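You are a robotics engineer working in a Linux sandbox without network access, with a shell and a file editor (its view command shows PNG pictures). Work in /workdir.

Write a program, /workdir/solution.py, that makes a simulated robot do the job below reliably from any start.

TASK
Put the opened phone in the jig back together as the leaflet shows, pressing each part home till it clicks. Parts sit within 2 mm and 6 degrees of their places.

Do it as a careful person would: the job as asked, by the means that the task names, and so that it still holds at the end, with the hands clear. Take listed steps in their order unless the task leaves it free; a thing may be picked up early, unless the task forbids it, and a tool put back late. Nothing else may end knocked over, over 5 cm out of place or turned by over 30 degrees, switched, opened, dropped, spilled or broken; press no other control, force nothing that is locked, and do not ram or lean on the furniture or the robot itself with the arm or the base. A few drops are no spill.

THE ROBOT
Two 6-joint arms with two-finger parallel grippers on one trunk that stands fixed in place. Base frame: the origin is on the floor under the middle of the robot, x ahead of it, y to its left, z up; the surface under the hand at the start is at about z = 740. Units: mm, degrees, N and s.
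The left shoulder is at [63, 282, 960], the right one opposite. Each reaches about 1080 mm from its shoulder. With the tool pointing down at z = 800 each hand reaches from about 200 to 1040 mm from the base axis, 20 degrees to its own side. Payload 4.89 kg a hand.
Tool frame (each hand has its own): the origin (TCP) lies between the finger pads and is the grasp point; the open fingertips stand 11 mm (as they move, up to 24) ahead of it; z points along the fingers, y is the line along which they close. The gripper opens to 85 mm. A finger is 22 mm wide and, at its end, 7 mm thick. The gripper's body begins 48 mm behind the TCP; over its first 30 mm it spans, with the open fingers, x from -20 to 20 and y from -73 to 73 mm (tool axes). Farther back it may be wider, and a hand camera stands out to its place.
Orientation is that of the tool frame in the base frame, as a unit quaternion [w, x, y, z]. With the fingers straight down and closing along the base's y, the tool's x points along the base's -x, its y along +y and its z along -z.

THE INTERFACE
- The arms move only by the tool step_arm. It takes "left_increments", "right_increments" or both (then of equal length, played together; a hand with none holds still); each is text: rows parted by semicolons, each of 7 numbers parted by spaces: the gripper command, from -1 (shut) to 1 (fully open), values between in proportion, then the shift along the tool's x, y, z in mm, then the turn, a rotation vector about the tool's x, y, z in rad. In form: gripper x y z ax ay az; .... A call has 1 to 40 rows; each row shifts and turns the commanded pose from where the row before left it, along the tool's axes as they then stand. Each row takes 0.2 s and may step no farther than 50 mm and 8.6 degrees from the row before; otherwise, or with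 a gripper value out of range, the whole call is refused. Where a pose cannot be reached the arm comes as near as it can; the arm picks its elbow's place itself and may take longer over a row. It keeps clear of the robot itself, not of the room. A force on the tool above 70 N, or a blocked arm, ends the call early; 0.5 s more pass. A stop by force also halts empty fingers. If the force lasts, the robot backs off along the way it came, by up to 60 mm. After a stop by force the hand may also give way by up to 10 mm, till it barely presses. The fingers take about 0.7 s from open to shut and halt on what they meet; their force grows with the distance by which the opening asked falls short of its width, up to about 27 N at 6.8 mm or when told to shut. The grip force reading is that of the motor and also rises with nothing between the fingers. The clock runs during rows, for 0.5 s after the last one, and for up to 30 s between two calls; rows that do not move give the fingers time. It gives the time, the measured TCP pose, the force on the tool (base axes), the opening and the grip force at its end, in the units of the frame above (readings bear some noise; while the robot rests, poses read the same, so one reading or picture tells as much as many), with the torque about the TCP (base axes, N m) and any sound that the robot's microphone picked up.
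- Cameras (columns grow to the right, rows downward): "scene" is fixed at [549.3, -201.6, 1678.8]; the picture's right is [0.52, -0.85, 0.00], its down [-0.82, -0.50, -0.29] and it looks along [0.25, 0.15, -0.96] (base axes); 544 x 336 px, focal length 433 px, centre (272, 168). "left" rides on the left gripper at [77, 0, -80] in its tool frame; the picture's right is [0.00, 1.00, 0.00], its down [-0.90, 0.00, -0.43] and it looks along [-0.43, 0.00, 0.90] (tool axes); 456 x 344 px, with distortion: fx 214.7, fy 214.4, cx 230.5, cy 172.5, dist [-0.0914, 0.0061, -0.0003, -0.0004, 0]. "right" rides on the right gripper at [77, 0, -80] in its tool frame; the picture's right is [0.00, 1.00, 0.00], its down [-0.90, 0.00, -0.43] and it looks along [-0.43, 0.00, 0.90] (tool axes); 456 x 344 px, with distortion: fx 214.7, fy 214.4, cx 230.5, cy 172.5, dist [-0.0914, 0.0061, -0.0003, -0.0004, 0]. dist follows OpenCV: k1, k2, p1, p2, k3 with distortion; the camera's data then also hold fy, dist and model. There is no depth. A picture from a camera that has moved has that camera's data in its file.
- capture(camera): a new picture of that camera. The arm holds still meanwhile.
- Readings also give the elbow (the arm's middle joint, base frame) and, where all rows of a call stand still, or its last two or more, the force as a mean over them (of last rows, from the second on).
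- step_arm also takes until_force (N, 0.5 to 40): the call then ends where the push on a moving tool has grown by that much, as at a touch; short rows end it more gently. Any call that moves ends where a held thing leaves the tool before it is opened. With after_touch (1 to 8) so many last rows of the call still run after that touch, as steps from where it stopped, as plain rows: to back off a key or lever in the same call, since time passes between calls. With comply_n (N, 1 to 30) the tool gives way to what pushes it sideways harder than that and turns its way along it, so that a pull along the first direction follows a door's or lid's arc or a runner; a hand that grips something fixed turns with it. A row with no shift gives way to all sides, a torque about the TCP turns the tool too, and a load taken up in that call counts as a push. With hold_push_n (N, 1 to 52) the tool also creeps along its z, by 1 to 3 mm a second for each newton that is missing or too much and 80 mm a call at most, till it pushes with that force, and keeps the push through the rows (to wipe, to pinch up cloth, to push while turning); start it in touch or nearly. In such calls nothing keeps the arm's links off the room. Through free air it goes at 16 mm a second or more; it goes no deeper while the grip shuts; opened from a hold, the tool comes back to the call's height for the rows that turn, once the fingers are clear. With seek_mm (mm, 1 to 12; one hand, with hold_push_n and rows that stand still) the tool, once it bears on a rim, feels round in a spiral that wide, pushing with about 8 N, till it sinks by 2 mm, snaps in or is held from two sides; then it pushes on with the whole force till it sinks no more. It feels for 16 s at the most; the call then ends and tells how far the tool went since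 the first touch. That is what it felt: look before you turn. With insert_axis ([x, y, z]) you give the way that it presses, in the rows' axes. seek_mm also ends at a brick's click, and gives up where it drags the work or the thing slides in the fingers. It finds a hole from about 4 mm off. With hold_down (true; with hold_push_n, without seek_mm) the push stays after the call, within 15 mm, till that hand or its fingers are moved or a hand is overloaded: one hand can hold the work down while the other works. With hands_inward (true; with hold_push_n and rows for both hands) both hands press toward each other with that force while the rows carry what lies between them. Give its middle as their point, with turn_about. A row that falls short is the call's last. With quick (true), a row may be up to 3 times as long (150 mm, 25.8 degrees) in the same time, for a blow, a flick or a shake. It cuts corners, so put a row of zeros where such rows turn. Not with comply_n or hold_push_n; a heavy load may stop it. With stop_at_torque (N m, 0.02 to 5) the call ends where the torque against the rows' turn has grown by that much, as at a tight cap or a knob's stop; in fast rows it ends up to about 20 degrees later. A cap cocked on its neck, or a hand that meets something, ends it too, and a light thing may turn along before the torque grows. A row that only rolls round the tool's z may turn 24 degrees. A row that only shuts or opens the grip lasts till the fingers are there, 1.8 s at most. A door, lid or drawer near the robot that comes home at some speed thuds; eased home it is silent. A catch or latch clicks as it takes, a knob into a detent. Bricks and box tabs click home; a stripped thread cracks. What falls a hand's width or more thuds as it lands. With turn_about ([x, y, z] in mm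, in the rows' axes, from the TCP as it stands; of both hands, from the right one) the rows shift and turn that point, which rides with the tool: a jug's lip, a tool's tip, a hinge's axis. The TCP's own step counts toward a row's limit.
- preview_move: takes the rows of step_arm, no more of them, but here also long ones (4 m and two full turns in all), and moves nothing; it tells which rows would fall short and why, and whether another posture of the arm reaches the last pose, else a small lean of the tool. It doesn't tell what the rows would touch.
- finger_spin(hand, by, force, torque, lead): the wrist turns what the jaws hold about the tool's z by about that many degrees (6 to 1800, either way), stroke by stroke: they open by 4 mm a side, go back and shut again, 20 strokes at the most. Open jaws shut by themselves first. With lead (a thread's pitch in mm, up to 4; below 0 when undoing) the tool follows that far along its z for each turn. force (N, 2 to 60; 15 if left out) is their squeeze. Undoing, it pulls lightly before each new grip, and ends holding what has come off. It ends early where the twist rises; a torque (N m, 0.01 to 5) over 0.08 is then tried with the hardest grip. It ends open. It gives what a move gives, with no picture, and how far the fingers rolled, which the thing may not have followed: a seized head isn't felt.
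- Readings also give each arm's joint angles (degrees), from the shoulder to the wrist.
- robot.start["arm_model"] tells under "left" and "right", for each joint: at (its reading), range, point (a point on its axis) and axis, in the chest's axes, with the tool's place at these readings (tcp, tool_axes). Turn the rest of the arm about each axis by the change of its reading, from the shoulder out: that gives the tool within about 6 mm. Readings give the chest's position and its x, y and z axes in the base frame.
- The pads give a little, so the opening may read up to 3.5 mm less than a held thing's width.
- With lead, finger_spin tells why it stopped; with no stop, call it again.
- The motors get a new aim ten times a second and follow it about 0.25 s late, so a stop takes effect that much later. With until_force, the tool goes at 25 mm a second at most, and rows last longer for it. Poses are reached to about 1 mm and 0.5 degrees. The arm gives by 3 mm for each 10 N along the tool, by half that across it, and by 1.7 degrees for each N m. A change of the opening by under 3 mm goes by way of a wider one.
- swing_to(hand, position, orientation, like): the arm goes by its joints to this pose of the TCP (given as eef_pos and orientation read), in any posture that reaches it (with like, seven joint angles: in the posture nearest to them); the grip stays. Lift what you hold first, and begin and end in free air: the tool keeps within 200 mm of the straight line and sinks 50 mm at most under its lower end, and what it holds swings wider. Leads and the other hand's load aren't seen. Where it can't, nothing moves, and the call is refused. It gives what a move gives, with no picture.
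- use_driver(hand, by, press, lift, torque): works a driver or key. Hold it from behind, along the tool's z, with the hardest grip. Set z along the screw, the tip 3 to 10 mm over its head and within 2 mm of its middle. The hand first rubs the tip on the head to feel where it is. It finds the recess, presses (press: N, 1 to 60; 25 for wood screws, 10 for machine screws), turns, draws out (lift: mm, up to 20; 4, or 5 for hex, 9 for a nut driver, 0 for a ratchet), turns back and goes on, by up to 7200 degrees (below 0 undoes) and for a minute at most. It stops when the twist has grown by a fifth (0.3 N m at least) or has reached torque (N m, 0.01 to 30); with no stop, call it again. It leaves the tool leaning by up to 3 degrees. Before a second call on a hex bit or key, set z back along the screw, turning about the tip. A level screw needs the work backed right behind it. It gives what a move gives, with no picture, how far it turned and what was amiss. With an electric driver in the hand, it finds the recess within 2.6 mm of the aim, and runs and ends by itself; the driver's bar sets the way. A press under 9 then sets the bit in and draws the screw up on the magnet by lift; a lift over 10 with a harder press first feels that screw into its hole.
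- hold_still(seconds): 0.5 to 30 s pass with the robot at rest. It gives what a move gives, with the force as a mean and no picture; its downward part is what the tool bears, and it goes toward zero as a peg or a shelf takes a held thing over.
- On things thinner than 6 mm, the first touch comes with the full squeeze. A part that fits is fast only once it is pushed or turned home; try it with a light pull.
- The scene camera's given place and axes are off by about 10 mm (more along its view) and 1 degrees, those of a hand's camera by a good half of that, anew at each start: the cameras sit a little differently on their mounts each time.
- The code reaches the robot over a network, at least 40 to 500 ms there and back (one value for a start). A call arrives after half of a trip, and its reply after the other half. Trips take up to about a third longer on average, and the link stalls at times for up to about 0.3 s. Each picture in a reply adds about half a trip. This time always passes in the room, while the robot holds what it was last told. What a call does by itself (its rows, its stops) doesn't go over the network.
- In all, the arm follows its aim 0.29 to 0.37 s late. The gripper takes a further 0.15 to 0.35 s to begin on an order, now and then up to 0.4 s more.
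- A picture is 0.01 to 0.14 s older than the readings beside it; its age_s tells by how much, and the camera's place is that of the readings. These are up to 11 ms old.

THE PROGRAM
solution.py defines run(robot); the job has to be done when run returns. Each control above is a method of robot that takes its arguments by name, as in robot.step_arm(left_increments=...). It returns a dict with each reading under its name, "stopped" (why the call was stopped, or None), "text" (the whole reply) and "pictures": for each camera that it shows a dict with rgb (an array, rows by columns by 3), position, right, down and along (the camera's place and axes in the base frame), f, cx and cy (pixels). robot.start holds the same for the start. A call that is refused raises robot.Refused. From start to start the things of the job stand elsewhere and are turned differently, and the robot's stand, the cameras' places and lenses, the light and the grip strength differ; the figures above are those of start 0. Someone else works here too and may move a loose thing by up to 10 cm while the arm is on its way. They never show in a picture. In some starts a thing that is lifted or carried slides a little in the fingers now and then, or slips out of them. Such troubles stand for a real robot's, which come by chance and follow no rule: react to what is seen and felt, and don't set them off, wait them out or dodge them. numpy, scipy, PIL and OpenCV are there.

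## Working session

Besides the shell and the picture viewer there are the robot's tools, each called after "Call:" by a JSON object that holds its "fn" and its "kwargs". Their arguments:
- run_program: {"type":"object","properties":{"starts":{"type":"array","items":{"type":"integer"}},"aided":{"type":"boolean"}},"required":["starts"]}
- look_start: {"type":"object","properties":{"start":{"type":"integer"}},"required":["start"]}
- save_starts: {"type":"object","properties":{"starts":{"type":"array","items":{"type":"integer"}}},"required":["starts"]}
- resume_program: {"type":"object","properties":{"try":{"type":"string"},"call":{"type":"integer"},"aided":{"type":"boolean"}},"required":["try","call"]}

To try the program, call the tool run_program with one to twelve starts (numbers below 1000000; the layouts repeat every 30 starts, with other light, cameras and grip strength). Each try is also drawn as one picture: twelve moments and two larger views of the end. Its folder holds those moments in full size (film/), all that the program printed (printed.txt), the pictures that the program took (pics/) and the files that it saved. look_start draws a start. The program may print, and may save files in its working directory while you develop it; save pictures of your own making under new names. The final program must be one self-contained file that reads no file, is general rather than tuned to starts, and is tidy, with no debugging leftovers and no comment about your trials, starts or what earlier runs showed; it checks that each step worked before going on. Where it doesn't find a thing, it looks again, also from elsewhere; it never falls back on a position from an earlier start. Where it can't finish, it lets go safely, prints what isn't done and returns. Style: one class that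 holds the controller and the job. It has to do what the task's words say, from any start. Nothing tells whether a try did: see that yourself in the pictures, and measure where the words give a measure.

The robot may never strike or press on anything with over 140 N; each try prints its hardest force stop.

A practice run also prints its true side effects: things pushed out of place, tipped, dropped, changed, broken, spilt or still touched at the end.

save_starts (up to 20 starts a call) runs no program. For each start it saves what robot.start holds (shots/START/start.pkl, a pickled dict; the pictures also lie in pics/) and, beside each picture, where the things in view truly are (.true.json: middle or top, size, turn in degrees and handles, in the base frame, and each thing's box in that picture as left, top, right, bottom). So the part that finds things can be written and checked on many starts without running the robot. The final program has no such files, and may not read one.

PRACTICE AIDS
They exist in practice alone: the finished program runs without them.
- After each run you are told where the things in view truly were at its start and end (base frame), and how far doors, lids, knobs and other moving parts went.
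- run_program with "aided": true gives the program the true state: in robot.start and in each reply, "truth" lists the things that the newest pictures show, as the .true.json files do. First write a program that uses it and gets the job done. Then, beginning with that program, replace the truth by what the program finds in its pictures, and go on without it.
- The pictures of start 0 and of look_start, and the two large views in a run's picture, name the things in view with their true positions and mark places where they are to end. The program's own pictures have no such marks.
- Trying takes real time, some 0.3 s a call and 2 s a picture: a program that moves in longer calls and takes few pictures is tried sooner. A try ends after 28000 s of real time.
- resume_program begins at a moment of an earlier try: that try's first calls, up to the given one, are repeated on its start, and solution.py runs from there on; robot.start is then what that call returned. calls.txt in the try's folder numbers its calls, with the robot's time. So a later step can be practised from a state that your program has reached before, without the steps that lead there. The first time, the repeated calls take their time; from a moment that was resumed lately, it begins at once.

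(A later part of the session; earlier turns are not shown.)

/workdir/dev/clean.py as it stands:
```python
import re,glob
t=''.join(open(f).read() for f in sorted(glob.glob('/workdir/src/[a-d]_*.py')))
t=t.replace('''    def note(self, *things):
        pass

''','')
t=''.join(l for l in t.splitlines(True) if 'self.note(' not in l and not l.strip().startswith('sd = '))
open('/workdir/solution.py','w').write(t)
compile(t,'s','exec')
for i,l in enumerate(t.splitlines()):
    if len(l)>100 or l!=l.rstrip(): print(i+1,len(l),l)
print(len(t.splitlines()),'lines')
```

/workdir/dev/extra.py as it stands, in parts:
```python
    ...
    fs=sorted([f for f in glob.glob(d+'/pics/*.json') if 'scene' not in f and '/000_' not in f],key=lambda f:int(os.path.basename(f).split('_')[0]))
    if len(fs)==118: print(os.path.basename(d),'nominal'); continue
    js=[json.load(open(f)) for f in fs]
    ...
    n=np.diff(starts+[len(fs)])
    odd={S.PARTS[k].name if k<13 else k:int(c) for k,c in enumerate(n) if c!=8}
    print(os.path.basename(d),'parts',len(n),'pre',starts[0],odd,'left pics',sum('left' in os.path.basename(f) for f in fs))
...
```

```bash
cd /workdir; grep -v '^ *$' runs/055_start123/printed.txt | cut -c1-150 | tail -n +2; python3 dev/final_check.py 048; cat dev/final_check.py
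```

```text
   HEARD 'pop, snap' t 928.1
  inspected m0.38 q0.98 [-0.38  0.34 -0.18] true [0.02 0.37 0.11] tilt 0 z [2. 6.]
  done camera cover True
1 8 2 True
  pressed [-1.18  1.  ] low 4.9 op 0.0/34.0 f [-0.5, -0.8, 6.6]
  pressed [ 0.41 15.93] low 4.9 op 0.0/33.7 f [-1.4, -0.7, 6.1]
  pressed [ -0.09 -16.04] low 5.1 op 0.0/33.8 f [-1.3, -1.6, 7.1]
  pressed [-1.33 -0.89] low 2.0 op 0.0/33.6 f [-2.1, -1.9, 8.1]
  pressed [0.21 0.92] low 4.9 op 0.0/33.7 f [-4.5, 0.4, 8.6]
  pressed [ 1.13 -0.79] low 2.8 op 0.0/34.1 f [-1.9, -1.1, 8.1]
  pressed [-0.01  1.65] low 4.8 op 0.0/34.1 f [-3.4, -1.2, 8.2]
  pressed [-23.07  -0.89] low 2.9 op 0.0/34.2 f [-3.4, 1.0, 8.3]
  pressed [-19.55  12.13] low 3.0 op 0.0/34.2 f [-2.2, 0.3, 7.8]
  pressed [ 0.79 -2.86] low 2.5 op 0.0/33.9 f [-1.6, -0.8, 6.5]
  pressed [-0.19 -0.49] low 2.8 op 0.0/31.0 f [0.6, 0.6, 6.3]
  pressed [-1.73 -5.73] low 2.2 op 0.0/30.8 f [0.4, 1.1, 4.9]
  pressed [ 5.97 -0.44] low 4.8 op 0.0/34.4 f [-1.2, -1.3, 7.3]
  pressed [5.45 0.62] low 5.0 op 0.0/33.7 f [-1.7, -1.4, 7.8]
1 10 0
     small camera true -
     earpiece true -
     port board true [-0.47 -0.21  0.11] tilt 0 z [0. 4.]
     coin motor true [ -0.63  -0.32 -79.89] tilt 0 z [0. 3.]
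     main board true [-0.37 -0.35  0.11] tilt 0 z [0. 3.]
     small can true -
     large can true [-0.78 -0.02  1.11] tilt 0 z [1. 4.]
     large camera true [-0.57 -0.43 90.11] tilt 0 z [1. 6.]
     sim card true [-0.41  0.88  1.11] tilt 0 z [2. 3.]
     camera cover true [-0.69 -0.34  0.11] tilt 0 z [2. 6.]
048_start114 133  {'small camera': 3}
048_start115 135 left {'main board': 4, 'small can': 5, 'back cover': 0}
048_start116 125  {'small camera': 3}
048_start117 120  {'loudspeaker': 1}
048_start118 125  {'small camera': 3}
048_start119 121  {'small camera': 3}
048_start120 127  {'small camera': 3, 'port board': 4}
048_start121 121  {'small camera': 3}
048_start122 121  {'small camera': 3}
048_start123 109  {'small camera': 3, 'loudspeaker': 0, 'battery': 0, 'back cover': 0}
048_start124 121  {'small camera': 3}
048_start125 401  {'small camera': 3, 'coin motor': 0, 'main board': 0, 'small can': 0, 'large can': 0, 'large camera': 0, 'sim card': 0, 'camera cover': 0, 'loudspeaker': 0, 'battery': 0, 'back cover': 0}
import sys,glob,json,os; sys.path.insert(0,'/workdir')
import numpy as np, cv2
import solution as S
run=sys.argv[1]
H=S.at(742.4,-49.8,752.6,-45)
def load(f):
    d=json.load(open(f)); im=cv2.imread(f[:-5]+'.png')[...,::-1].astype(np.float32)
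    cam=S.frame(d['position'],S.Rotation.from_matrix(np.c_[d['right'],d['down'],d['along']]).as_matrix())
    return S.Record(image=im,camera=cam,hand=cam@S.inv(S.CAMERA),opening=0,lens=(d['f'],d['fy'],d['cx'],d['cy'],*d['dist'][:4]))
P={p.name:p for p in S.PARTS}
def seat(p): return H@(P[p.base].seat if p.base else np.eye(4))@p.seat
rows=[]
for d in sorted(glob.glob(f'/workdir/runs/{run}_*'),key=lambda s:int(s.split('start')[1])):
    fs=sorted([f for f in glob.glob(d+'/pics/*.json') if 'scene' not in f],key=lambda f:int(os.path.basename(f).split('_')[0]))
    last={};cnt={}
    for f in fs:
        j=json.load(open(f))
        if j['along'][2]>-0.9 or j['position'][2]>925: continue
        # inspect views stand right over a seat
        c=np.array(j['position'])
        al=np.array(j['along'])
        if abs(np.degrees(np.arccos(-al[2]))-21.5)>2.5: continue
        last.setdefault('all',[]).append((f,c))
    cs=np.array([c for f,c in last['all']])
    exp={n:seat(p)[:3,3]+(0,0,128+0.3*p.radius) for n,p in P.items()}
    off={}
    for hand in ('left','right'):
        sub=np.array([c for f,c in last['all'] if hand in os.path.basename(f)])
        if not len(sub): continue
        cands=[c-e for c in sub for e in exp.values() if np.linalg.norm(c-e)<25]
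        E=np.array(list(exp.values()))
        off[hand]=min(cands,key=lambda o:np.minimum(np.linalg.norm(sub[:,None]-o-E,axis=-1).min(1),4).sum()) if cands else np.zeros(3)
    for f,c in last['all']:
        o=off['left' if 'left' in os.path.basename(f) else 'right']
        n=min(exp,key=lambda n:np.linalg.norm(c-o-exp[n]))
        if np.linalg.norm(c-o-exp[n])<4.5: last[n]=f; cnt[n]=cnt.get(n,0)+1
    print(os.path.basename(d),len(fs),'left' if any('left' in f and '000_' not in f for f in fs) else '',{n:cnt.get(n,0) for n in P if cnt.get(n,0)!=2})
    tiles=[]
    if 'left' in os.path.basename(fs[-1]): off['left']=np.array(json.load(open(fs[-1]))['position'])-exp['back cover']
    last['back cover']=fs[-1]
    for n in ('sim card','battery','back cover'):
        if n not in last: tiles.append(np.zeros((241,481,3),np.uint8)); continue
        v=load(last[n]); o=off['left' if 'left' in os.path.basename(last[n]) else 'right']
        g=S.carry(S.at(*o)@H@S.at(z=3),S.level_grid(80,40,1/3-1e-9))[::-1]
        t=S.sample(v,np.ascontiguousarray(g)).clip(0,255).astype(np.uint8).copy()
        cv2.putText(t,d.split('_')[-1],(4,14),0,0.5,(255,255,0),1); tiles.append(t)
    rows.append(np.hstack(tiles))
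for k in range(0,len(rows),6):
    cv2.imwrite(f'/workdir/tmp/check_{run}_{k//6}.png',np.vstack(rows[k:k+6])[...,::-1])
```

```bash
cd /workdir; python3 dev/clean.py; python3 - <<'EOF'
import cv2,numpy as np
ims=[cv2.imread(f'/workdir/tmp/extra_048_start{s}.png') for s in ('116_11','118_9','120_2')]
cv2.imwrite('/workdir/tmp/a.png',np.vstack(ims))
ims=[cv2.imread(f'/workdir/tmp/extra_048_start{s}.png') for s in ('115_4','114_11')]
cv2.imwrite('/workdir/tmp/b.png',np.vstack(ims))
EOF
```

```text
1281 lines
```

View /workdir/tmp/a.png

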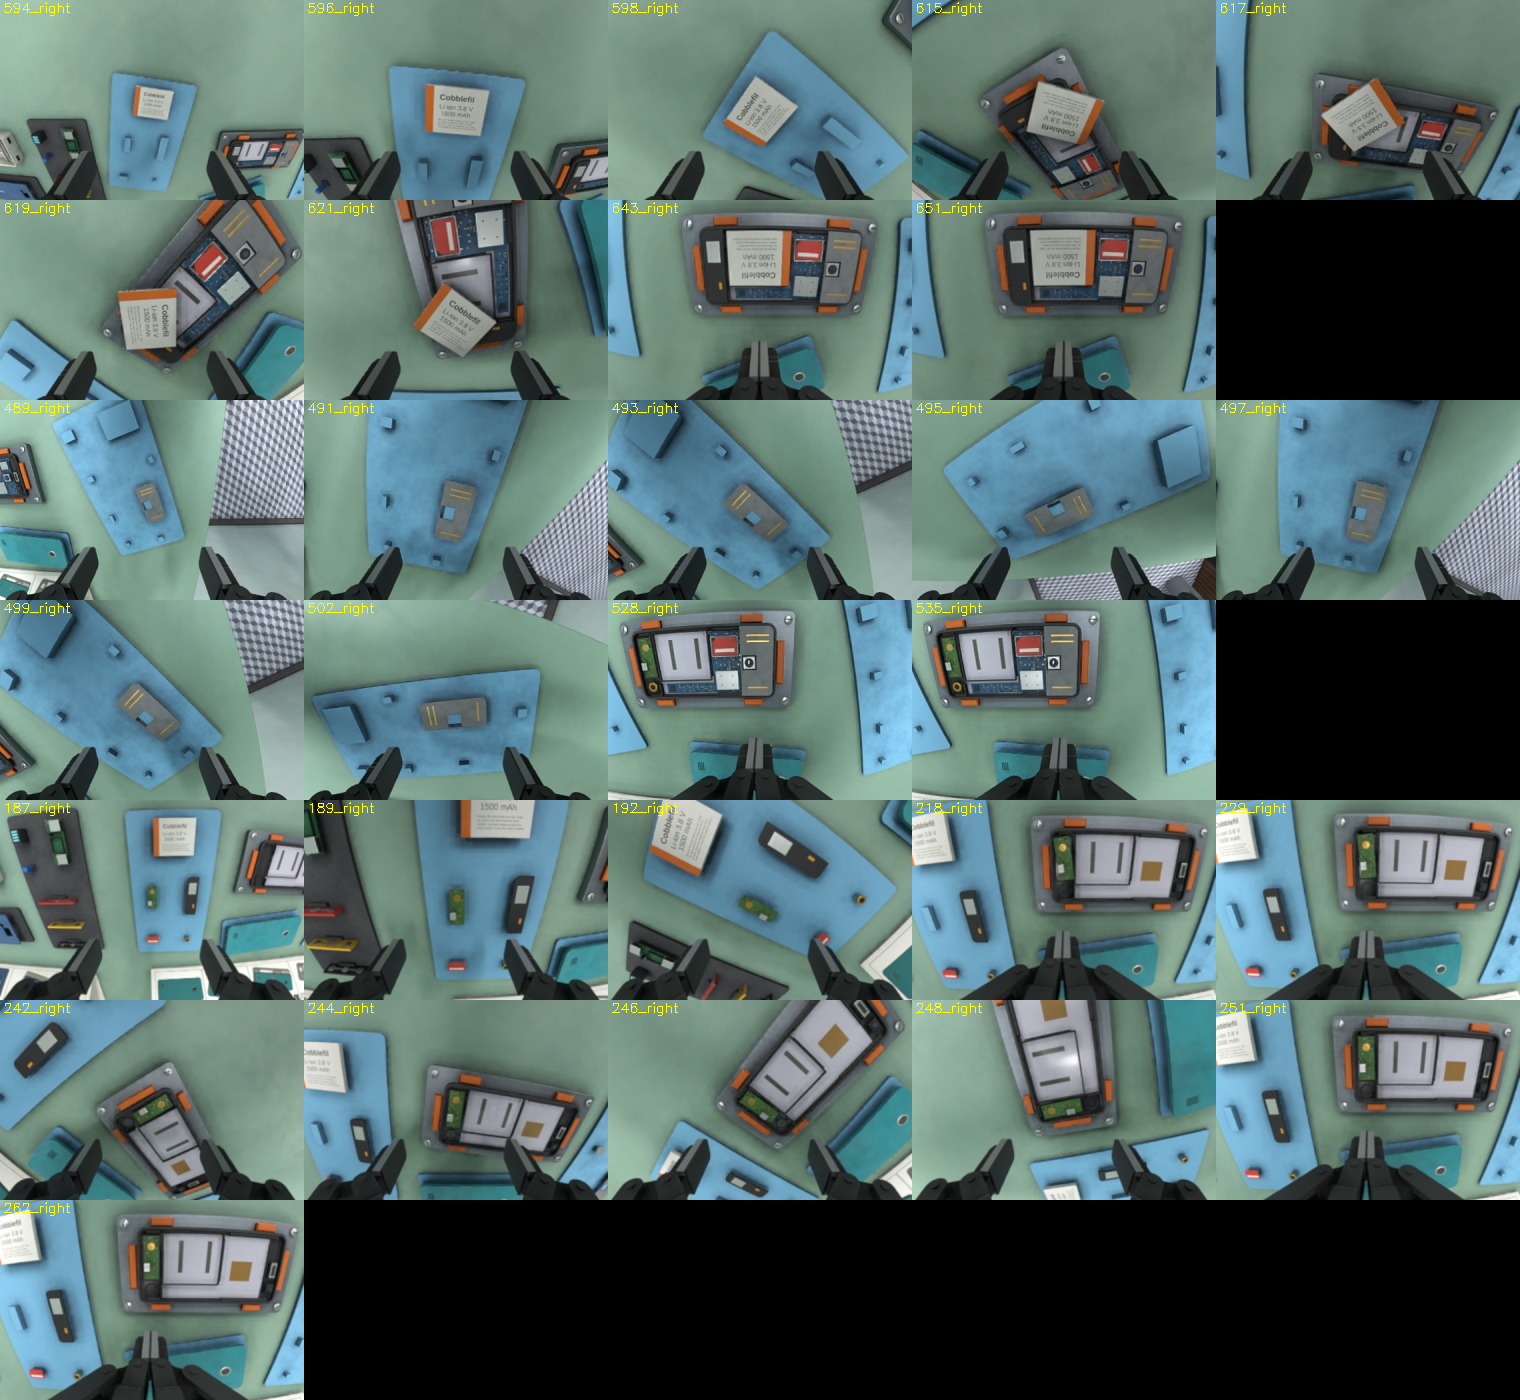

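View /workdir/tmp/b.png

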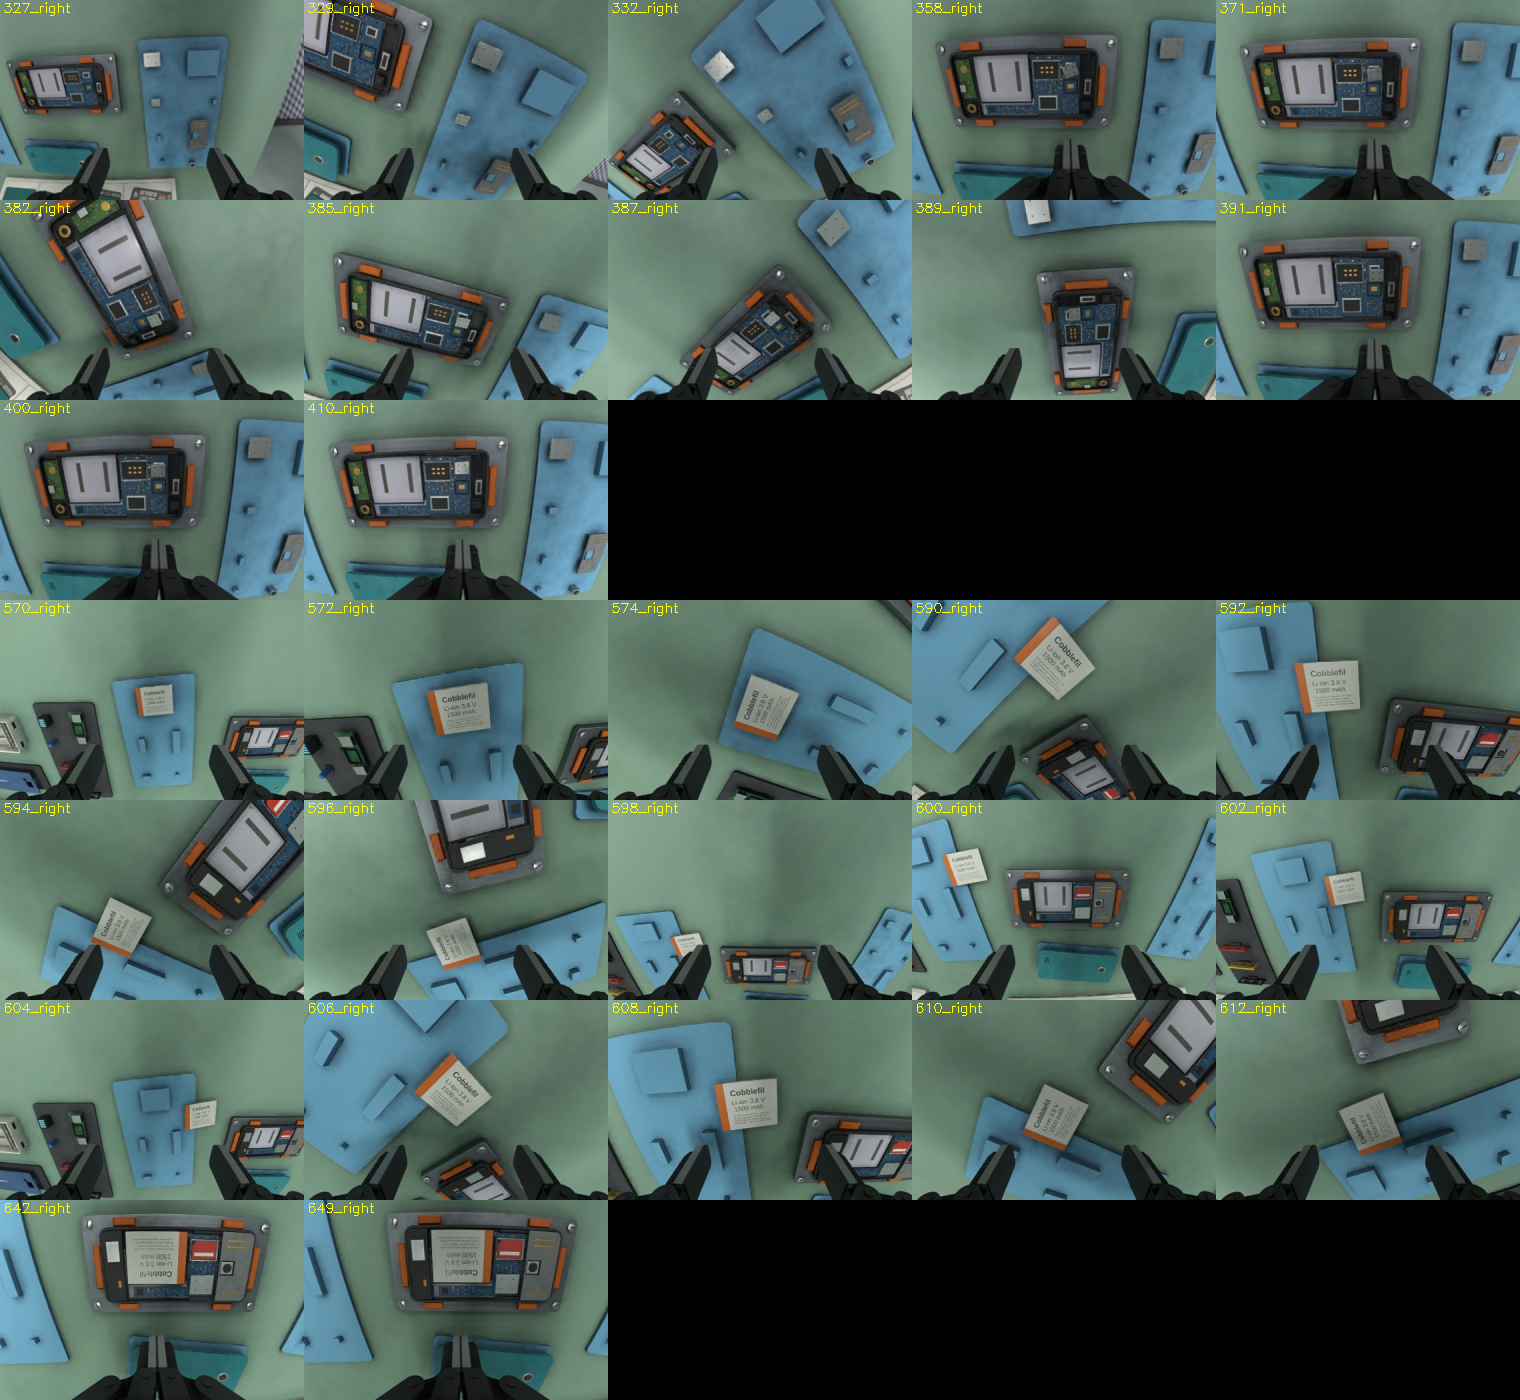

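```bash
cd /workdir; python3 dev/clean.py; cp solution.py tmp/solution_056.py; cp -r src tmp/src_056; python3 -m pyflakes solution.py 2>&1 | head
```

```text
1281 lines
python3.13: No module named pyflakes
```

Call:
{"fn": "run_program", "kwargs": {"starts": [126,127,128,129,130,131,132,133,134,135,136,125]}}

```text
start 126: the program ran to its end; ended at 964 s after 620 calls; force stops 0; side effects: none; picture: runs/056_start126/film.png
truly, at the start (base frame, mm): earpiece middle [654.0, 117.0, 755.0], turned -43.0 degrees; green port board middle [874.0, -212.0, 755.0], turned -46.0 degrees; blue main board middle [540.0, 91.0, 754.0], turned 47.0 degrees; large shield can middle [569.0, 19.0, 753.0], turned -43.0 degrees; small shield can middle [610.0, 66.0, 753.0], turned -43.0 degrees; large camera middle [651.0, 205.0, 755.0], turned -43.0 degrees; sim card middle [934.0, -156.0, 753.0], turned -46.0 degrees; grey camera cover middle [602.0, 160.0, 752.0], turned -43.0 degrees; black loudspeaker middle [832.0, -169.0, 753.0], turned -46.0 degrees; orange-tipped battery middle [793.0, -248.0, 756.0], turned 134.0 degrees; teal back cover middle [815.0, 35.0, 758.0], turned -42.0 degrees; blue parts rest middle [599.0, 116.0, 746.0], turned -43.0 degrees; phone leaflet middle [966.0, 140.0, 873.0], turned -47.0 degrees; blue parts rest middle [815.0, 35.0, 749.0], turned -42.0 degrees; open handset middle [742.0, -50.0, 754.0], turned -45.0 degrees; blue parts rest middle [854.0, -189.0, 746.0], turned -46.0 degrees
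truly, at the end (base frame, mm): earpiece middle [699.0, -6.0, 755.0], turned -45.0 degrees; green port board middle [777.0, -96.0, 755.0], turned -46.0 degrees; blue main board middle [738.0, -46.0, 754.0], turned -45.0 degrees; large shield can middle [738.0, -22.0, 755.0], turned -46.0 degrees; small shield can middle [698.0, -30.0, 755.0], turned -44.0 degrees; large camera middle [711.0, -18.0, 756.0], turned 45.0 degrees; sim card middle [716.0, -44.0, 755.0], turned -46.0 degrees; grey camera cover middle [706.0, -13.0, 757.0], turned -45.0 degrees; black loudspeaker middle [783.0, -91.0, 757.0], turned -46.0 degrees; orange-tipped battery middle [751.0, -69.0, 756.0], turned -45.0 degrees; teal back cover middle [742.0, -50.0, 758.0], turned -45.0 degrees

start 127: the program ran to its end; ended at 988 s after 656 calls; force stops 0; side effects: none; picture: runs/056_start127/film.png
truly, at the start (base frame, mm): earpiece middle [625.0, 100.0, 755.0], turned -43.0 degrees; small camera middle [659.0, 142.0, 755.0], turned -43.0 degrees; green port board middle [946.0, -189.0, 755.0], turned -45.0 degrees; blue main board middle [511.0, 74.0, 754.0], turned 47.0 degrees; large shield can middle [539.0, 2.0, 753.0], turned -43.0 degrees; small shield can middle [580.0, 49.0, 753.0], turned -43.0 degrees; large camera middle [622.0, 187.0, 755.0], turned -43.0 degrees; sim card middle [1005.0, -133.0, 753.0], turned -45.0 degrees; grey camera cover middle [573.0, 143.0, 752.0], turned -43.0 degrees; black loudspeaker middle [904.0, -147.0, 753.0], turned -45.0 degrees; orange-tipped battery middle [867.0, -227.0, 756.0], turned 135.0 degrees; teal back cover middle [864.0, 14.0, 758.0], turned -50.0 degrees; blue parts rest middle [570.0, 99.0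, 746.0], turned -43.0 degrees; open handset middle [742.0, -50.0, 754.0], turned -45.0 degrees; blue parts rest middle [926.0, -167.0, 746.0], turned -45.0 degrees; charger board middle [967.0, -313.0, 757.0], turned -45.0 degrees
truly, at the end (base frame, mm): earpiece middle [700.0, -7.0, 755.0], turned -43.0 degrees; blue main board middle [739.0, -46.0, 754.0], turned -45.0 degrees; large shield can middle [738.0, -22.0, 755.0], turned -45.0 degrees; small shield can middle [698.0, -31.0, 755.0], turned -45.0 degrees; large camera middle [711.0, -18.0, 756.0], turned 46.0 degrees; grey camera cover middle [706.0, -13.0, 757.0], turned -45.0 degrees; orange-tipped battery middle [752.0, -69.0, 756.0], turned -45.0 degrees; teal back cover middle [743.0, -50.0, 758.0], turned -45.0 degrees

start 128: the program ran to its end; ended at 988 s after 634 calls; force stops 0; side effects: none; picture: runs/056_start128/film.png
truly, at the start (base frame, mm): earpiece middle [623.0, 74.0, 755.0], turned -70.0 degrees; green port board middle [918.0, -191.0, 755.0], turned -55.0 degrees; blue main board middle [510.0, 103.0, 754.0], turned 20.0 degrees; large shield can middle [502.0, 26.0, 753.0], turned -70.0 degrees; small shield can middle [560.0, 49.0, 753.0], turned -70.0 degrees; large camera middle [660.0, 154.0, 755.0], turned -70.0 degrees; grey camera cover middle [596.0, 137.0, 752.0], turned -70.0 degrees; black loudspeaker middle [883.0, -141.0, 753.0], turned -55.0 degrees; orange-tipped battery middle [832.0, -213.0, 756.0], turned 125.0 degrees; teal back cover middle [811.0, 37.0, 758.0], turned -37.0 degrees; blue parts rest middle [574.0, 99.0, 746.0], turned -70.0 degrees; phone leaflet middle [907.0, 231.0, 873.0], turned -48.0 degrees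; blue parts rest middle [811.0, 37.0, 749.0], turned -37.0 degrees; open handset middle [742.0, -50.0, 754.0], turned -45.0 degrees
truly, at the end (base frame, mm): earpiece middle [699.0, -6.0, 755.0], turned -45.0 degrees; green port board middle [777.0, -96.0, 755.0], turned -45.0 degrees; blue main board middle [738.0, -46.0, 754.0], turned -45.0 degrees; large shield can middle [737.0, -22.0, 755.0], turned -45.0 degrees; small shield can middle [698.0, -30.0, 755.0], turned -45.0 degrees; large camera middle [710.0, -18.0, 756.0], turned -135.0 degrees; grey camera cover middle [706.0, -13.0, 757.0], turned -45.0 degrees; black loudspeaker middle [783.0, -91.0, 757.0], turned -45.0 degrees; orange-tipped battery middle [751.0, -69.0, 756.0], turned -45.0 degrees; teal back cover middle [742.0, -50.0, 758.0], turned -45.0 degrees

start 129: the program ran to its end; ended at 935 s after 611 calls; force stops 0; side effects: none; picture: runs/056_start129/film.png
truly, at the start (base frame, mm): earpiece middle [667.0, 116.0, 755.0], turned -63.0 degrees; small camera middle [713.0, 145.0, 755.0], turned -63.0 degrees; green port board middle [901.0, -227.0, 755.0], turned -33.0 degrees; blue main board middle [551.0, 131.0, 754.0], turned 27.0 degrees; large shield can middle [553.0, 53.0, 753.0], turned -63.0 degrees; small shield can middle [607.0, 84.0, 753.0], turned -63.0 degrees; large camera middle [694.0, 200.0, 755.0], turned -63.0 degrees; sim card middle [947.0, -159.0, 753.0], turned -33.0 degrees; grey camera cover middle [632.0, 175.0, 752.0], turned -63.0 degrees; black loudspeaker middle [851.0, -194.0, 753.0], turned -33.0 degrees; orange-tipped battery middle [831.0, -280.0, 756.0], turned 147.0 degrees; teal back cover middle [831.0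, 28.0, 758.0], turned -45.0 degrees; phone leaflet middle [944.0, 205.0, 873.0], turned -44.0 degrees; blue parts rest middle [615.0, 135.0, 746.0], turned -63.0 degrees; blue parts rest middle [831.0, 28.0, 749.0], turned -45.0 degrees; open handset middle [742.0, -50.0, 754.0], turned -45.0 degrees
truly, at the end (base frame, mm): earpiece middle [699.0, -6.0, 755.0], turned -46.0 degrees; small camera middle [712.0, 6.0, 755.0], turned -135.0 degrees; blue main board middle [739.0, -46.0, 754.0], turned -45.0 degrees; large shield can middle [737.0, -22.0, 755.0], turned -45.0 degrees; small shield can middle [698.0, -31.0, 755.0], turned -44.0 degrees; large camera middle [711.0, -18.0, 756.0], turned -135.0 degrees; sim card middle [716.0, -44.0, 755.0], turned -44.0 degrees; grey camera cover middle [706.0, -13.0, 757.0], turned -45.0 degrees; teal back cover middle [742.0, -50.0, 758.0], turned -45.0 degrees

start 130: the program ran to its end; ended at 1225 s after 617 calls; force stops 0; side effects: none; picture: runs/056_start130/film.png
truly, at the start (base frame, mm): earpiece middle [675.0, 93.0, 755.0], turned -34.0 degrees; green port board middle [867.0, -219.0, 755.0], turned -57.0 degrees; blue main board middle [566.0, 50.0, 754.0], turned 56.0 degrees; large shield can middle [605.0, -17.0, 753.0], turned -34.0 degrees; small shield can middle [638.0, 35.0, 753.0], turned -34.0 degrees; large camera middle [658.0, 179.0, 755.0], turned -34.0 degrees; sim card middle [937.0, -176.0, 753.0], turned -57.0 degrees; grey camera cover middle [616.0, 127.0, 752.0], turned -34.0 degrees; black loudspeaker middle [834.0, -168.0, 753.0], turned -57.0 degrees; orange-tipped battery middle [780.0, -238.0, 756.0], turned 123.0 degrees; teal back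 cover middle [834.0, 42.0, 758.0], turned -45.0 degrees; phone leaflet middle [940.0, 179.0, 873.0], turned -49.0 degrees; blue parts rest middle [620.0, 84.0, 746.0], turned -34.0 degrees; open handset middle [742.0, -50.0, 754.0], turned -45.0 degrees; blue parts rest middle [834.0, 42.0, 749.0], turned -45.0 degrees; blue parts rest middle [852.0, -192.0, 746.0], turned -57.0 degrees
truly, at the end (base frame, mm): earpiece middle [699.0, -7.0, 755.0], turned -45.0 degrees; green port board middle [778.0, -96.0, 755.0], turned -46.0 degrees; blue main board middle [738.0, -46.0, 754.0], turned -45.0 degrees; large shield can middle [738.0, -22.0, 755.0], turned -46.0 degrees; small shield can middle [698.0, -30.0, 755.0], turned -47.0 degrees; large camera middle [711.0, -18.0, 756.0], turned 45.0 degrees; sim card middle [716.0, -44.0, 755.0], turned -44.0 degrees; grey camera cover middle [706.0, -13.0, 757.0], turned -45.0 degrees; black loudspeaker middle [783.0, -91.0, 757.0], turned -45.0 degrees; orange-tipped battery middle [751.0, -69.0, 756.0], turned -45.0 degrees; teal back cover middle [742.0, -50.0, 758.0], turned -45.0 degrees

start 131: the program ran to its end; ended at 990 s after 614 calls; force stops 0; side effects: none; picture: runs/056_start131/film.png
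truly, at the start (base frame, mm): earpiece middle [623.0, 21.0, 755.0], turned -38.0 degrees; small camera middle [653.0, 66.0, 755.0], turned -38.0 degrees; green port board middle [902.0, -230.0, 755.0], turned -56.0 degrees; blue main board middle [512.0, -14.0, 754.0], turned 52.0 degrees; large shield can middle [547.0, -84.0, 753.0], turned -38.0 degrees; small shield can middle [583.0, -34.0, 753.0], turned -38.0 degrees; large camera middle [612.0, 108.0, 755.0], turned -38.0 degrees; sim card middle [972.0, -186.0, 753.0], turned -56.0 degrees; grey camera cover middle [567.0, 60.0, 752.0], turned -38.0 degrees; black loudspeaker middle [869.0, -180.0, 753.0], turned -56.0 degrees; orange-tipped battery middle [816.0, -251.0, 756.0], turned 124.0 degrees; teal back cover middle [789.0, 52.0, 758.0], turned -46.0 degrees; phone leaflet middle [911.0, 218.0, 873.0], turned -49.0 degrees; blue parts rest middle [789.0, 52.0, 749.0], turned -46.0 degrees; blue parts rest middle [569.0, 16.0, 746.0], turned -38.0 degrees; open handset middle [742.0, -50.0, 754.0], turned -45.0 degrees
truly, at the end (base frame, mm): earpiece middle [700.0, -6.0, 755.0], turned -46.0 degrees; small camera middle [712.0, 6.0, 755.0], turned 44.0 degrees; green port board middle [778.0, -96.0, 755.0], turned -43.0 degrees; blue main board middle [739.0, -46.0, 754.0], turned -44.0 degrees; small shield can middle [698.0, -31.0, 755.0], turned -45.0 degrees; large camera middle [711.0, -18.0, 756.0], turned 46.0 degrees; sim card middle [716.0, -44.0, 755.0], turned -44.0 degrees; grey camera cover middle [706.0, -13.0, 757.0], turned -45.0 degrees; black loudspeaker middle [784.0, -90.0, 757.0], turned -46.0 degrees; orange-tipped battery middle [752.0, -69.0, 756.0], turned -45.0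 degrees; teal back cover middle [743.0, -50.0, 758.0], turned -45.0 degrees

start 132: the program ran to its end; ended at 1189 s after 610 calls; force stops 0; side effects: none; picture: runs/056_start132/film.png
truly, at the start (base frame, mm): earpiece middle [608.0, 86.0, 755.0], turned -25.0 degrees; small camera middle [627.0, 137.0, 755.0], turned -25.0 degrees; green port board middle [924.0, -213.0, 755.0], turned -50.0 degrees; blue main board middle [507.0, 27.0, 754.0], turned 65.0 degrees; large shield can middle [556.0, -33.0, 753.0], turned -25.0 degrees; small shield can middle [581.0, 24.0, 753.0], turned -25.0 degrees; large camera middle [578.0, 169.0, 755.0], turned -25.0 degrees; sim card middle [988.0, -161.0, 753.0], turned -50.0 degrees; grey camera cover middle [545.0, 112.0, 752.0], turned -25.0 degrees; black loudspeaker middle [886.0, -167.0, 753.0], turned -50.0 degrees; orange-tipped battery middle [841.0, -243.0, 756.0], turned 130.0 degrees; teal back cover middle [804.0, 92.0, 758.0], turned -44.0 degrees; open handset middle [742.0, -50.0, 754.0], turned -45.0 degrees; blue parts rest middle [804.0, 92.0, 749.0], turned -44.0 degrees; phone leaflet middle [980.0, 156.0, 873.0], turned -45.0 degrees; blue parts rest middle [556.0, 69.0, 746.0], turned -25.0 degrees
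truly, at the end (base frame, mm): earpiece middle [700.0, -6.0, 755.0], turned -45.0 degrees; small camera middle [712.0, 6.0, 755.0], turned 47.0 degrees; green port board middle [778.0, -96.0, 755.0], turned -45.0 degrees; blue main board middle [739.0, -46.0, 754.0], turned -45.0 degrees; large shield can middle [738.0, -22.0, 755.0], turned -45.0 degrees; small shield can middle [698.0, -30.0, 755.0], turned -46.0 degrees; large camera middle [711.0, -17.0, 756.0], turned 46.0 degrees; sim card middle [716.0, -44.0, 755.0], turned -46.0 degrees; grey camera cover middle [706.0, -13.0, 757.0], turned -45.0 degrees; black loudspeaker middle [784.0, -90.0, 757.0], turned -45.0 degrees; teal back cover middle [743.0, -49.0, 758.0], turned -45.0 degrees

start 133: the program ran to its end; ended at 1090 s after 639 calls; force stops 0; side effects: none; picture: runs/056_start133/film.png
truly, at the start (base frame, mm): earpiece middle [665.0, 98.0, 755.0], turned -51.0 degrees; green port board middle [899.0, -208.0, 755.0], turned -29.0 degrees; blue main board middle [549.0, 88.0, 754.0], turned 39.0 degrees; large shield can middle [567.0, 13.0, 753.0], turned -51.0 degrees; small shield can middle [614.0, 54.0, 753.0], turned -51.0 degrees; large camera middle [675.0, 185.0, 755.0], turned -51.0 degrees; sim card middle [941.0, -138.0, 753.0], turned -29.0 degrees; grey camera cover middle [620.0, 148.0, 752.0], turned -51.0 degrees; black loudspeaker middle [847.0, -179.0, 753.0], turned -29.0 degrees; orange-tipped battery middle [832.0, -266.0, 756.0], turned 151.0 degrees; teal back cover middle [816.0, 31.0, 758.0], turned -41.0 degrees; blue parts rest middle [611.0, 105.0, 746.0], turned -51.0 degrees; phone leaflet middle [977.0, 130.0, 873.0],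 turned -46.0 degrees; blue parts rest middle [816.0, 31.0, 749.0], turned -41.0 degrees; open handset middle [742.0, -50.0, 754.0], turned -45.0 degrees; blue parts rest middle [874.0, -192.0, 746.0], turned -29.0 degrees
truly, at the end (base frame, mm): earpiece middle [699.0, -6.0, 755.0], turned -45.0 degrees; green port board middle [777.0, -96.0, 755.0], turned -45.0 degrees; blue main board middle [738.0, -45.0, 754.0], turned -45.0 degrees; large shield can middle [737.0, -22.0, 755.0], turned -45.0 degrees; small shield can middle [698.0, -30.0, 755.0], turned -45.0 degrees; large camera middle [710.0, -18.0, 756.0], turned -135.0 degrees; sim card middle [716.0, -44.0, 755.0], turned -44.0 degrees; grey camera cover middle [706.0, -13.0, 757.0], turned -45.0 degrees; black loudspeaker middle [783.0, -91.0, 757.0], turned -45.0 degrees; orange-tipped battery middle [751.0, -69.0, 756.0], turned -45.0 degrees; teal back cover middle [742.0, -49.0, 758.0], turned -45.0 degrees

start 134: the program ran to its end; ended at 1225 s after 642 calls; force stops 0; side effects: none; picture: runs/056_start134/film.png
truly, at the start (base frame, mm): earpiece middle [617.0, 60.0, 755.0], turned -33.0 degrees; green port board middle [885.0, -213.0, 755.0], turned -52.0 degrees; blue main board middle [509.0, 15.0, 754.0], turned 57.0 degrees; large shield can middle [549.0, -51.0, 753.0], turned -33.0 degrees; small shield can middle [581.0, 2.0, 753.0], turned -33.0 degrees; large camera middle [599.0, 146.0, 755.0], turned -33.0 degrees; sim card middle [951.0, -164.0, 753.0], turned -52.0 degrees; grey camera cover middle [558.0, 93.0, 752.0], turned -33.0 degrees; black loudspeaker middle [849.0, -166.0, 753.0], turned -52.0 degrees; orange-tipped battery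 middle [802.0, -240.0, 756.0], turned 128.0 degrees; teal back cover middle [829.0, 20.0, 758.0], turned -38.0 degrees; blue parts rest middle [563.0, 50.0, 746.0], turned -33.0 degrees; open handset middle [742.0, -50.0, 754.0], turned -45.0 degrees; blue parts rest middle [869.0, -188.0, 746.0], turned -52.0 degrees
truly, at the end (base frame, mm): green port board middle [778.0, -96.0, 755.0], turned -45.0 degrees; blue main board middle [739.0, -46.0, 754.0], turned -45.0 degrees; large shield can middle [738.0, -22.0, 755.0], turned -45.0 degrees; small shield can middle [698.0, -30.0, 755.0], turned -45.0 degrees; large camera middle [711.0, -18.0, 756.0], turned 45.0 degrees; grey camera cover middle [706.0, -13.0, 757.0], turned -45.0 degrees; black loudspeaker middle [783.0, -90.0, 757.0], turned -45.0 degrees; orange-tipped battery middle [751.0, -69.0, 756.0], turned -45.0 degrees; teal back cover middle [743.0, -49.0, 758.0], turned -45.0 degrees

start 135: the program ran to its end; ended at 952 s after 607 calls; force stops 0; side effects: none; picture: runs/056_start135/film.png
truly, at the start (base frame, mm): green port board middle [887.0, -239.0, 755.0], turned -41.0 degrees; blue main board middle [515.0, 14.0, 754.0], turned 64.0 degrees; large shield can middle [563.0, -47.0, 753.0], turned -26.0 degrees; small shield can middle [589.0, 9.0, 753.0], turned -26.0 degrees; large camera middle [588.0, 154.0, 755.0], turned -26.0 degrees; sim card middle [942.0, -179.0, 753.0], turned -41.0 degrees; grey camera cover middle [554.0, 98.0, 752.0], turned -26.0 degrees; black loudspeaker middle [841.0, -200.0, 753.0], turned -41.0 degrees; orange-tipped battery middle [810.0, -283.0, 756.0], turned 139.0 degrees; teal back cover middle [835.0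, 0.0, 758.0], turned -46.0 degrees; blue parts rest middle [865.0, -218.0, 746.0], turned -41.0 degrees; charger board middle [967.0, -313.0, 757.0], turned -45.0 degrees; blue parts rest middle [564.0, 55.0, 746.0], turned -26.0 degrees; open handset middle [742.0, -50.0, 754.0], turned -45.0 degrees; level display middle [996.0, -362.0, 756.0], turned -45.0 degrees; blue button cap middle [1029.0, -331.0, 756.0], turned -45.0 degrees
truly, at the end (base frame, mm): green port board middle [778.0, -96.0, 755.0], turned -43.0 degrees; blue main board middle [739.0, -46.0, 754.0], turned -45.0 degrees; large shield can middle [738.0, -22.0, 755.0], turned -45.0 degrees; small shield can middle [698.0, -30.0, 755.0], turned -45.0 degrees; large camera middle [711.0, -18.0, 756.0], turned 45.0 degrees; grey camera cover middle [706.0, -13.0, 757.0], turned -45.0 degrees; black loudspeaker middle [784.0, -90.0, 757.0], turned -45.0 degrees; orange-tipped battery middle [752.0, -69.0, 756.0], turned -45.0 degrees; teal back cover middle [743.0, -50.0, 758.0], turned -45.0 degrees

start 136: the program ran to its end; ended at 1038 s after 662 calls; force stops 0; side effects: none; picture: runs/056_start136/film.png
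truly, at the start (base frame, mm): earpiece middle [641.0, 122.0, 755.0], turned -16.0 degrees; green port board middle [946.0, -139.0, 755.0], turned -41.0 degrees; blue main board middle [551.0, 47.0, 754.0], turned 74.0 degrees; large shield can middle [609.0, -5.0, 753.0], turned -16.0 degrees; small shield can middle [624.0, 56.0, 753.0], turned -16.0 degrees; large camera middle [598.0, 198.0, 755.0], turned -16.0 degrees; sim card middle [1001.0, -78.0, 753.0], turned -41.0 degrees; grey camera cover middle [575.0, 136.0, 752.0], turned -16.0 degrees; black loudspeaker middle [901.0, -99.0, 753.0], turned -41.0 degrees; orange-tipped battery middle [868.0, -181.0, 756.0], turned 139.0 degrees; teal back cover middle [865.0, 54.0, 758.0], turned -41.0 degrees; open handset middle [742.0, -50.0, 754.0], turned -45.0 degrees; blue parts rest middle [592.0, 96.0, 746.0], turned -16.0 degrees; phone leaflet middle [911.0, 237.0, 873.0], turned -44.0 degrees
truly, at the end (base frame, mm): teal back cover middle [742.0, -50.0, 758.0], turned -45.0 degrees

start 125: the program ran to its end; ended at 1019 s after 636 calls; force stops 0; side effects: none; picture: runs/056_start125/film.png
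truly, at the start (base frame, mm): green port board middle [901.0, -211.0, 755.0], turned -49.0 degrees; blue main board middle [493.0, 19.0, 754.0], turned 61.0 degrees; large shield can middle [538.0, -44.0, 753.0], turned -29.0 degrees; small shield can middle [566.0, 12.0, 753.0], turned -29.0 degrees; large camera middle [573.0, 156.0, 755.0], turned -29.0 degrees; sim card middle [964.0, -159.0, 753.0], turned -49.0 degrees; grey camera cover middle [536.0, 101.0, 752.0], turned -29.0 degrees; black loudspeaker middle [861.0, -165.0, 753.0], turned -49.0 degrees; orange-tipped battery middle [818.0, -242.0, 756.0], turned 131.0 degrees; teal back cover middle [858.0, 39.0, 758.0], turned -43.0 degrees; blue parts rest middle [544.0, 58.0, 746.0], turned -29.0 degrees; open handset middle [742.0, -50.0, 754.0], turned -45.0 degrees
truly, at the end (base frame, mm): teal back cover middle [743.0, -50.0, 758.0], turned -45.0 degrees
```

```bash
cd /workdir; wc -c runs/056_*/printed.txt | tail -1; sed -i 's/if len(fs)==118/if len(fs) in (118,119)/; s/if c!=8}/if c!=8 and (k,c)!=(0,9)}/; s/        if c>8:/        if c>8+(k==0):/' dev/extra.py; python3 dev/extra.py 056; python3 dev/final_check.py 056; rm -rf __pycache__
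```

```text
0 total
056_start125 parts 13 pre 14 {'back cover': 16} left pics 10
056_start126 nominal
056_start127 nominal
056_start128 nominal
056_start129 nominal
056_start130 nominal
056_start131 nominal
056_start132 nominal
056_start133 nominal
056_start134 nominal
056_start135 nominal
056_start136 parts 13 pre 14 {'back cover': 16} left pics 10
056_start125 129 left {'small camera': 3, 'main board': 4, 'back cover': 0}
056_start126 121  {'small camera': 3}
056_start127 121  {'small camera': 3}
056_start128 121  {'small camera': 3}
056_start129 121  {'small camera': 3}
056_start130 121  {'small camera': 3}
056_start131 121  {'small camera': 3}
056_start132 121  {'small camera': 3}
056_start133 121  {'small camera': 3}
056_start134 121  {'small camera': 3}
056_start135 121  {'small camera': 3}
056_start136 129 left {'small camera': 3, 'main board': 4, 'back cover': 0}
```

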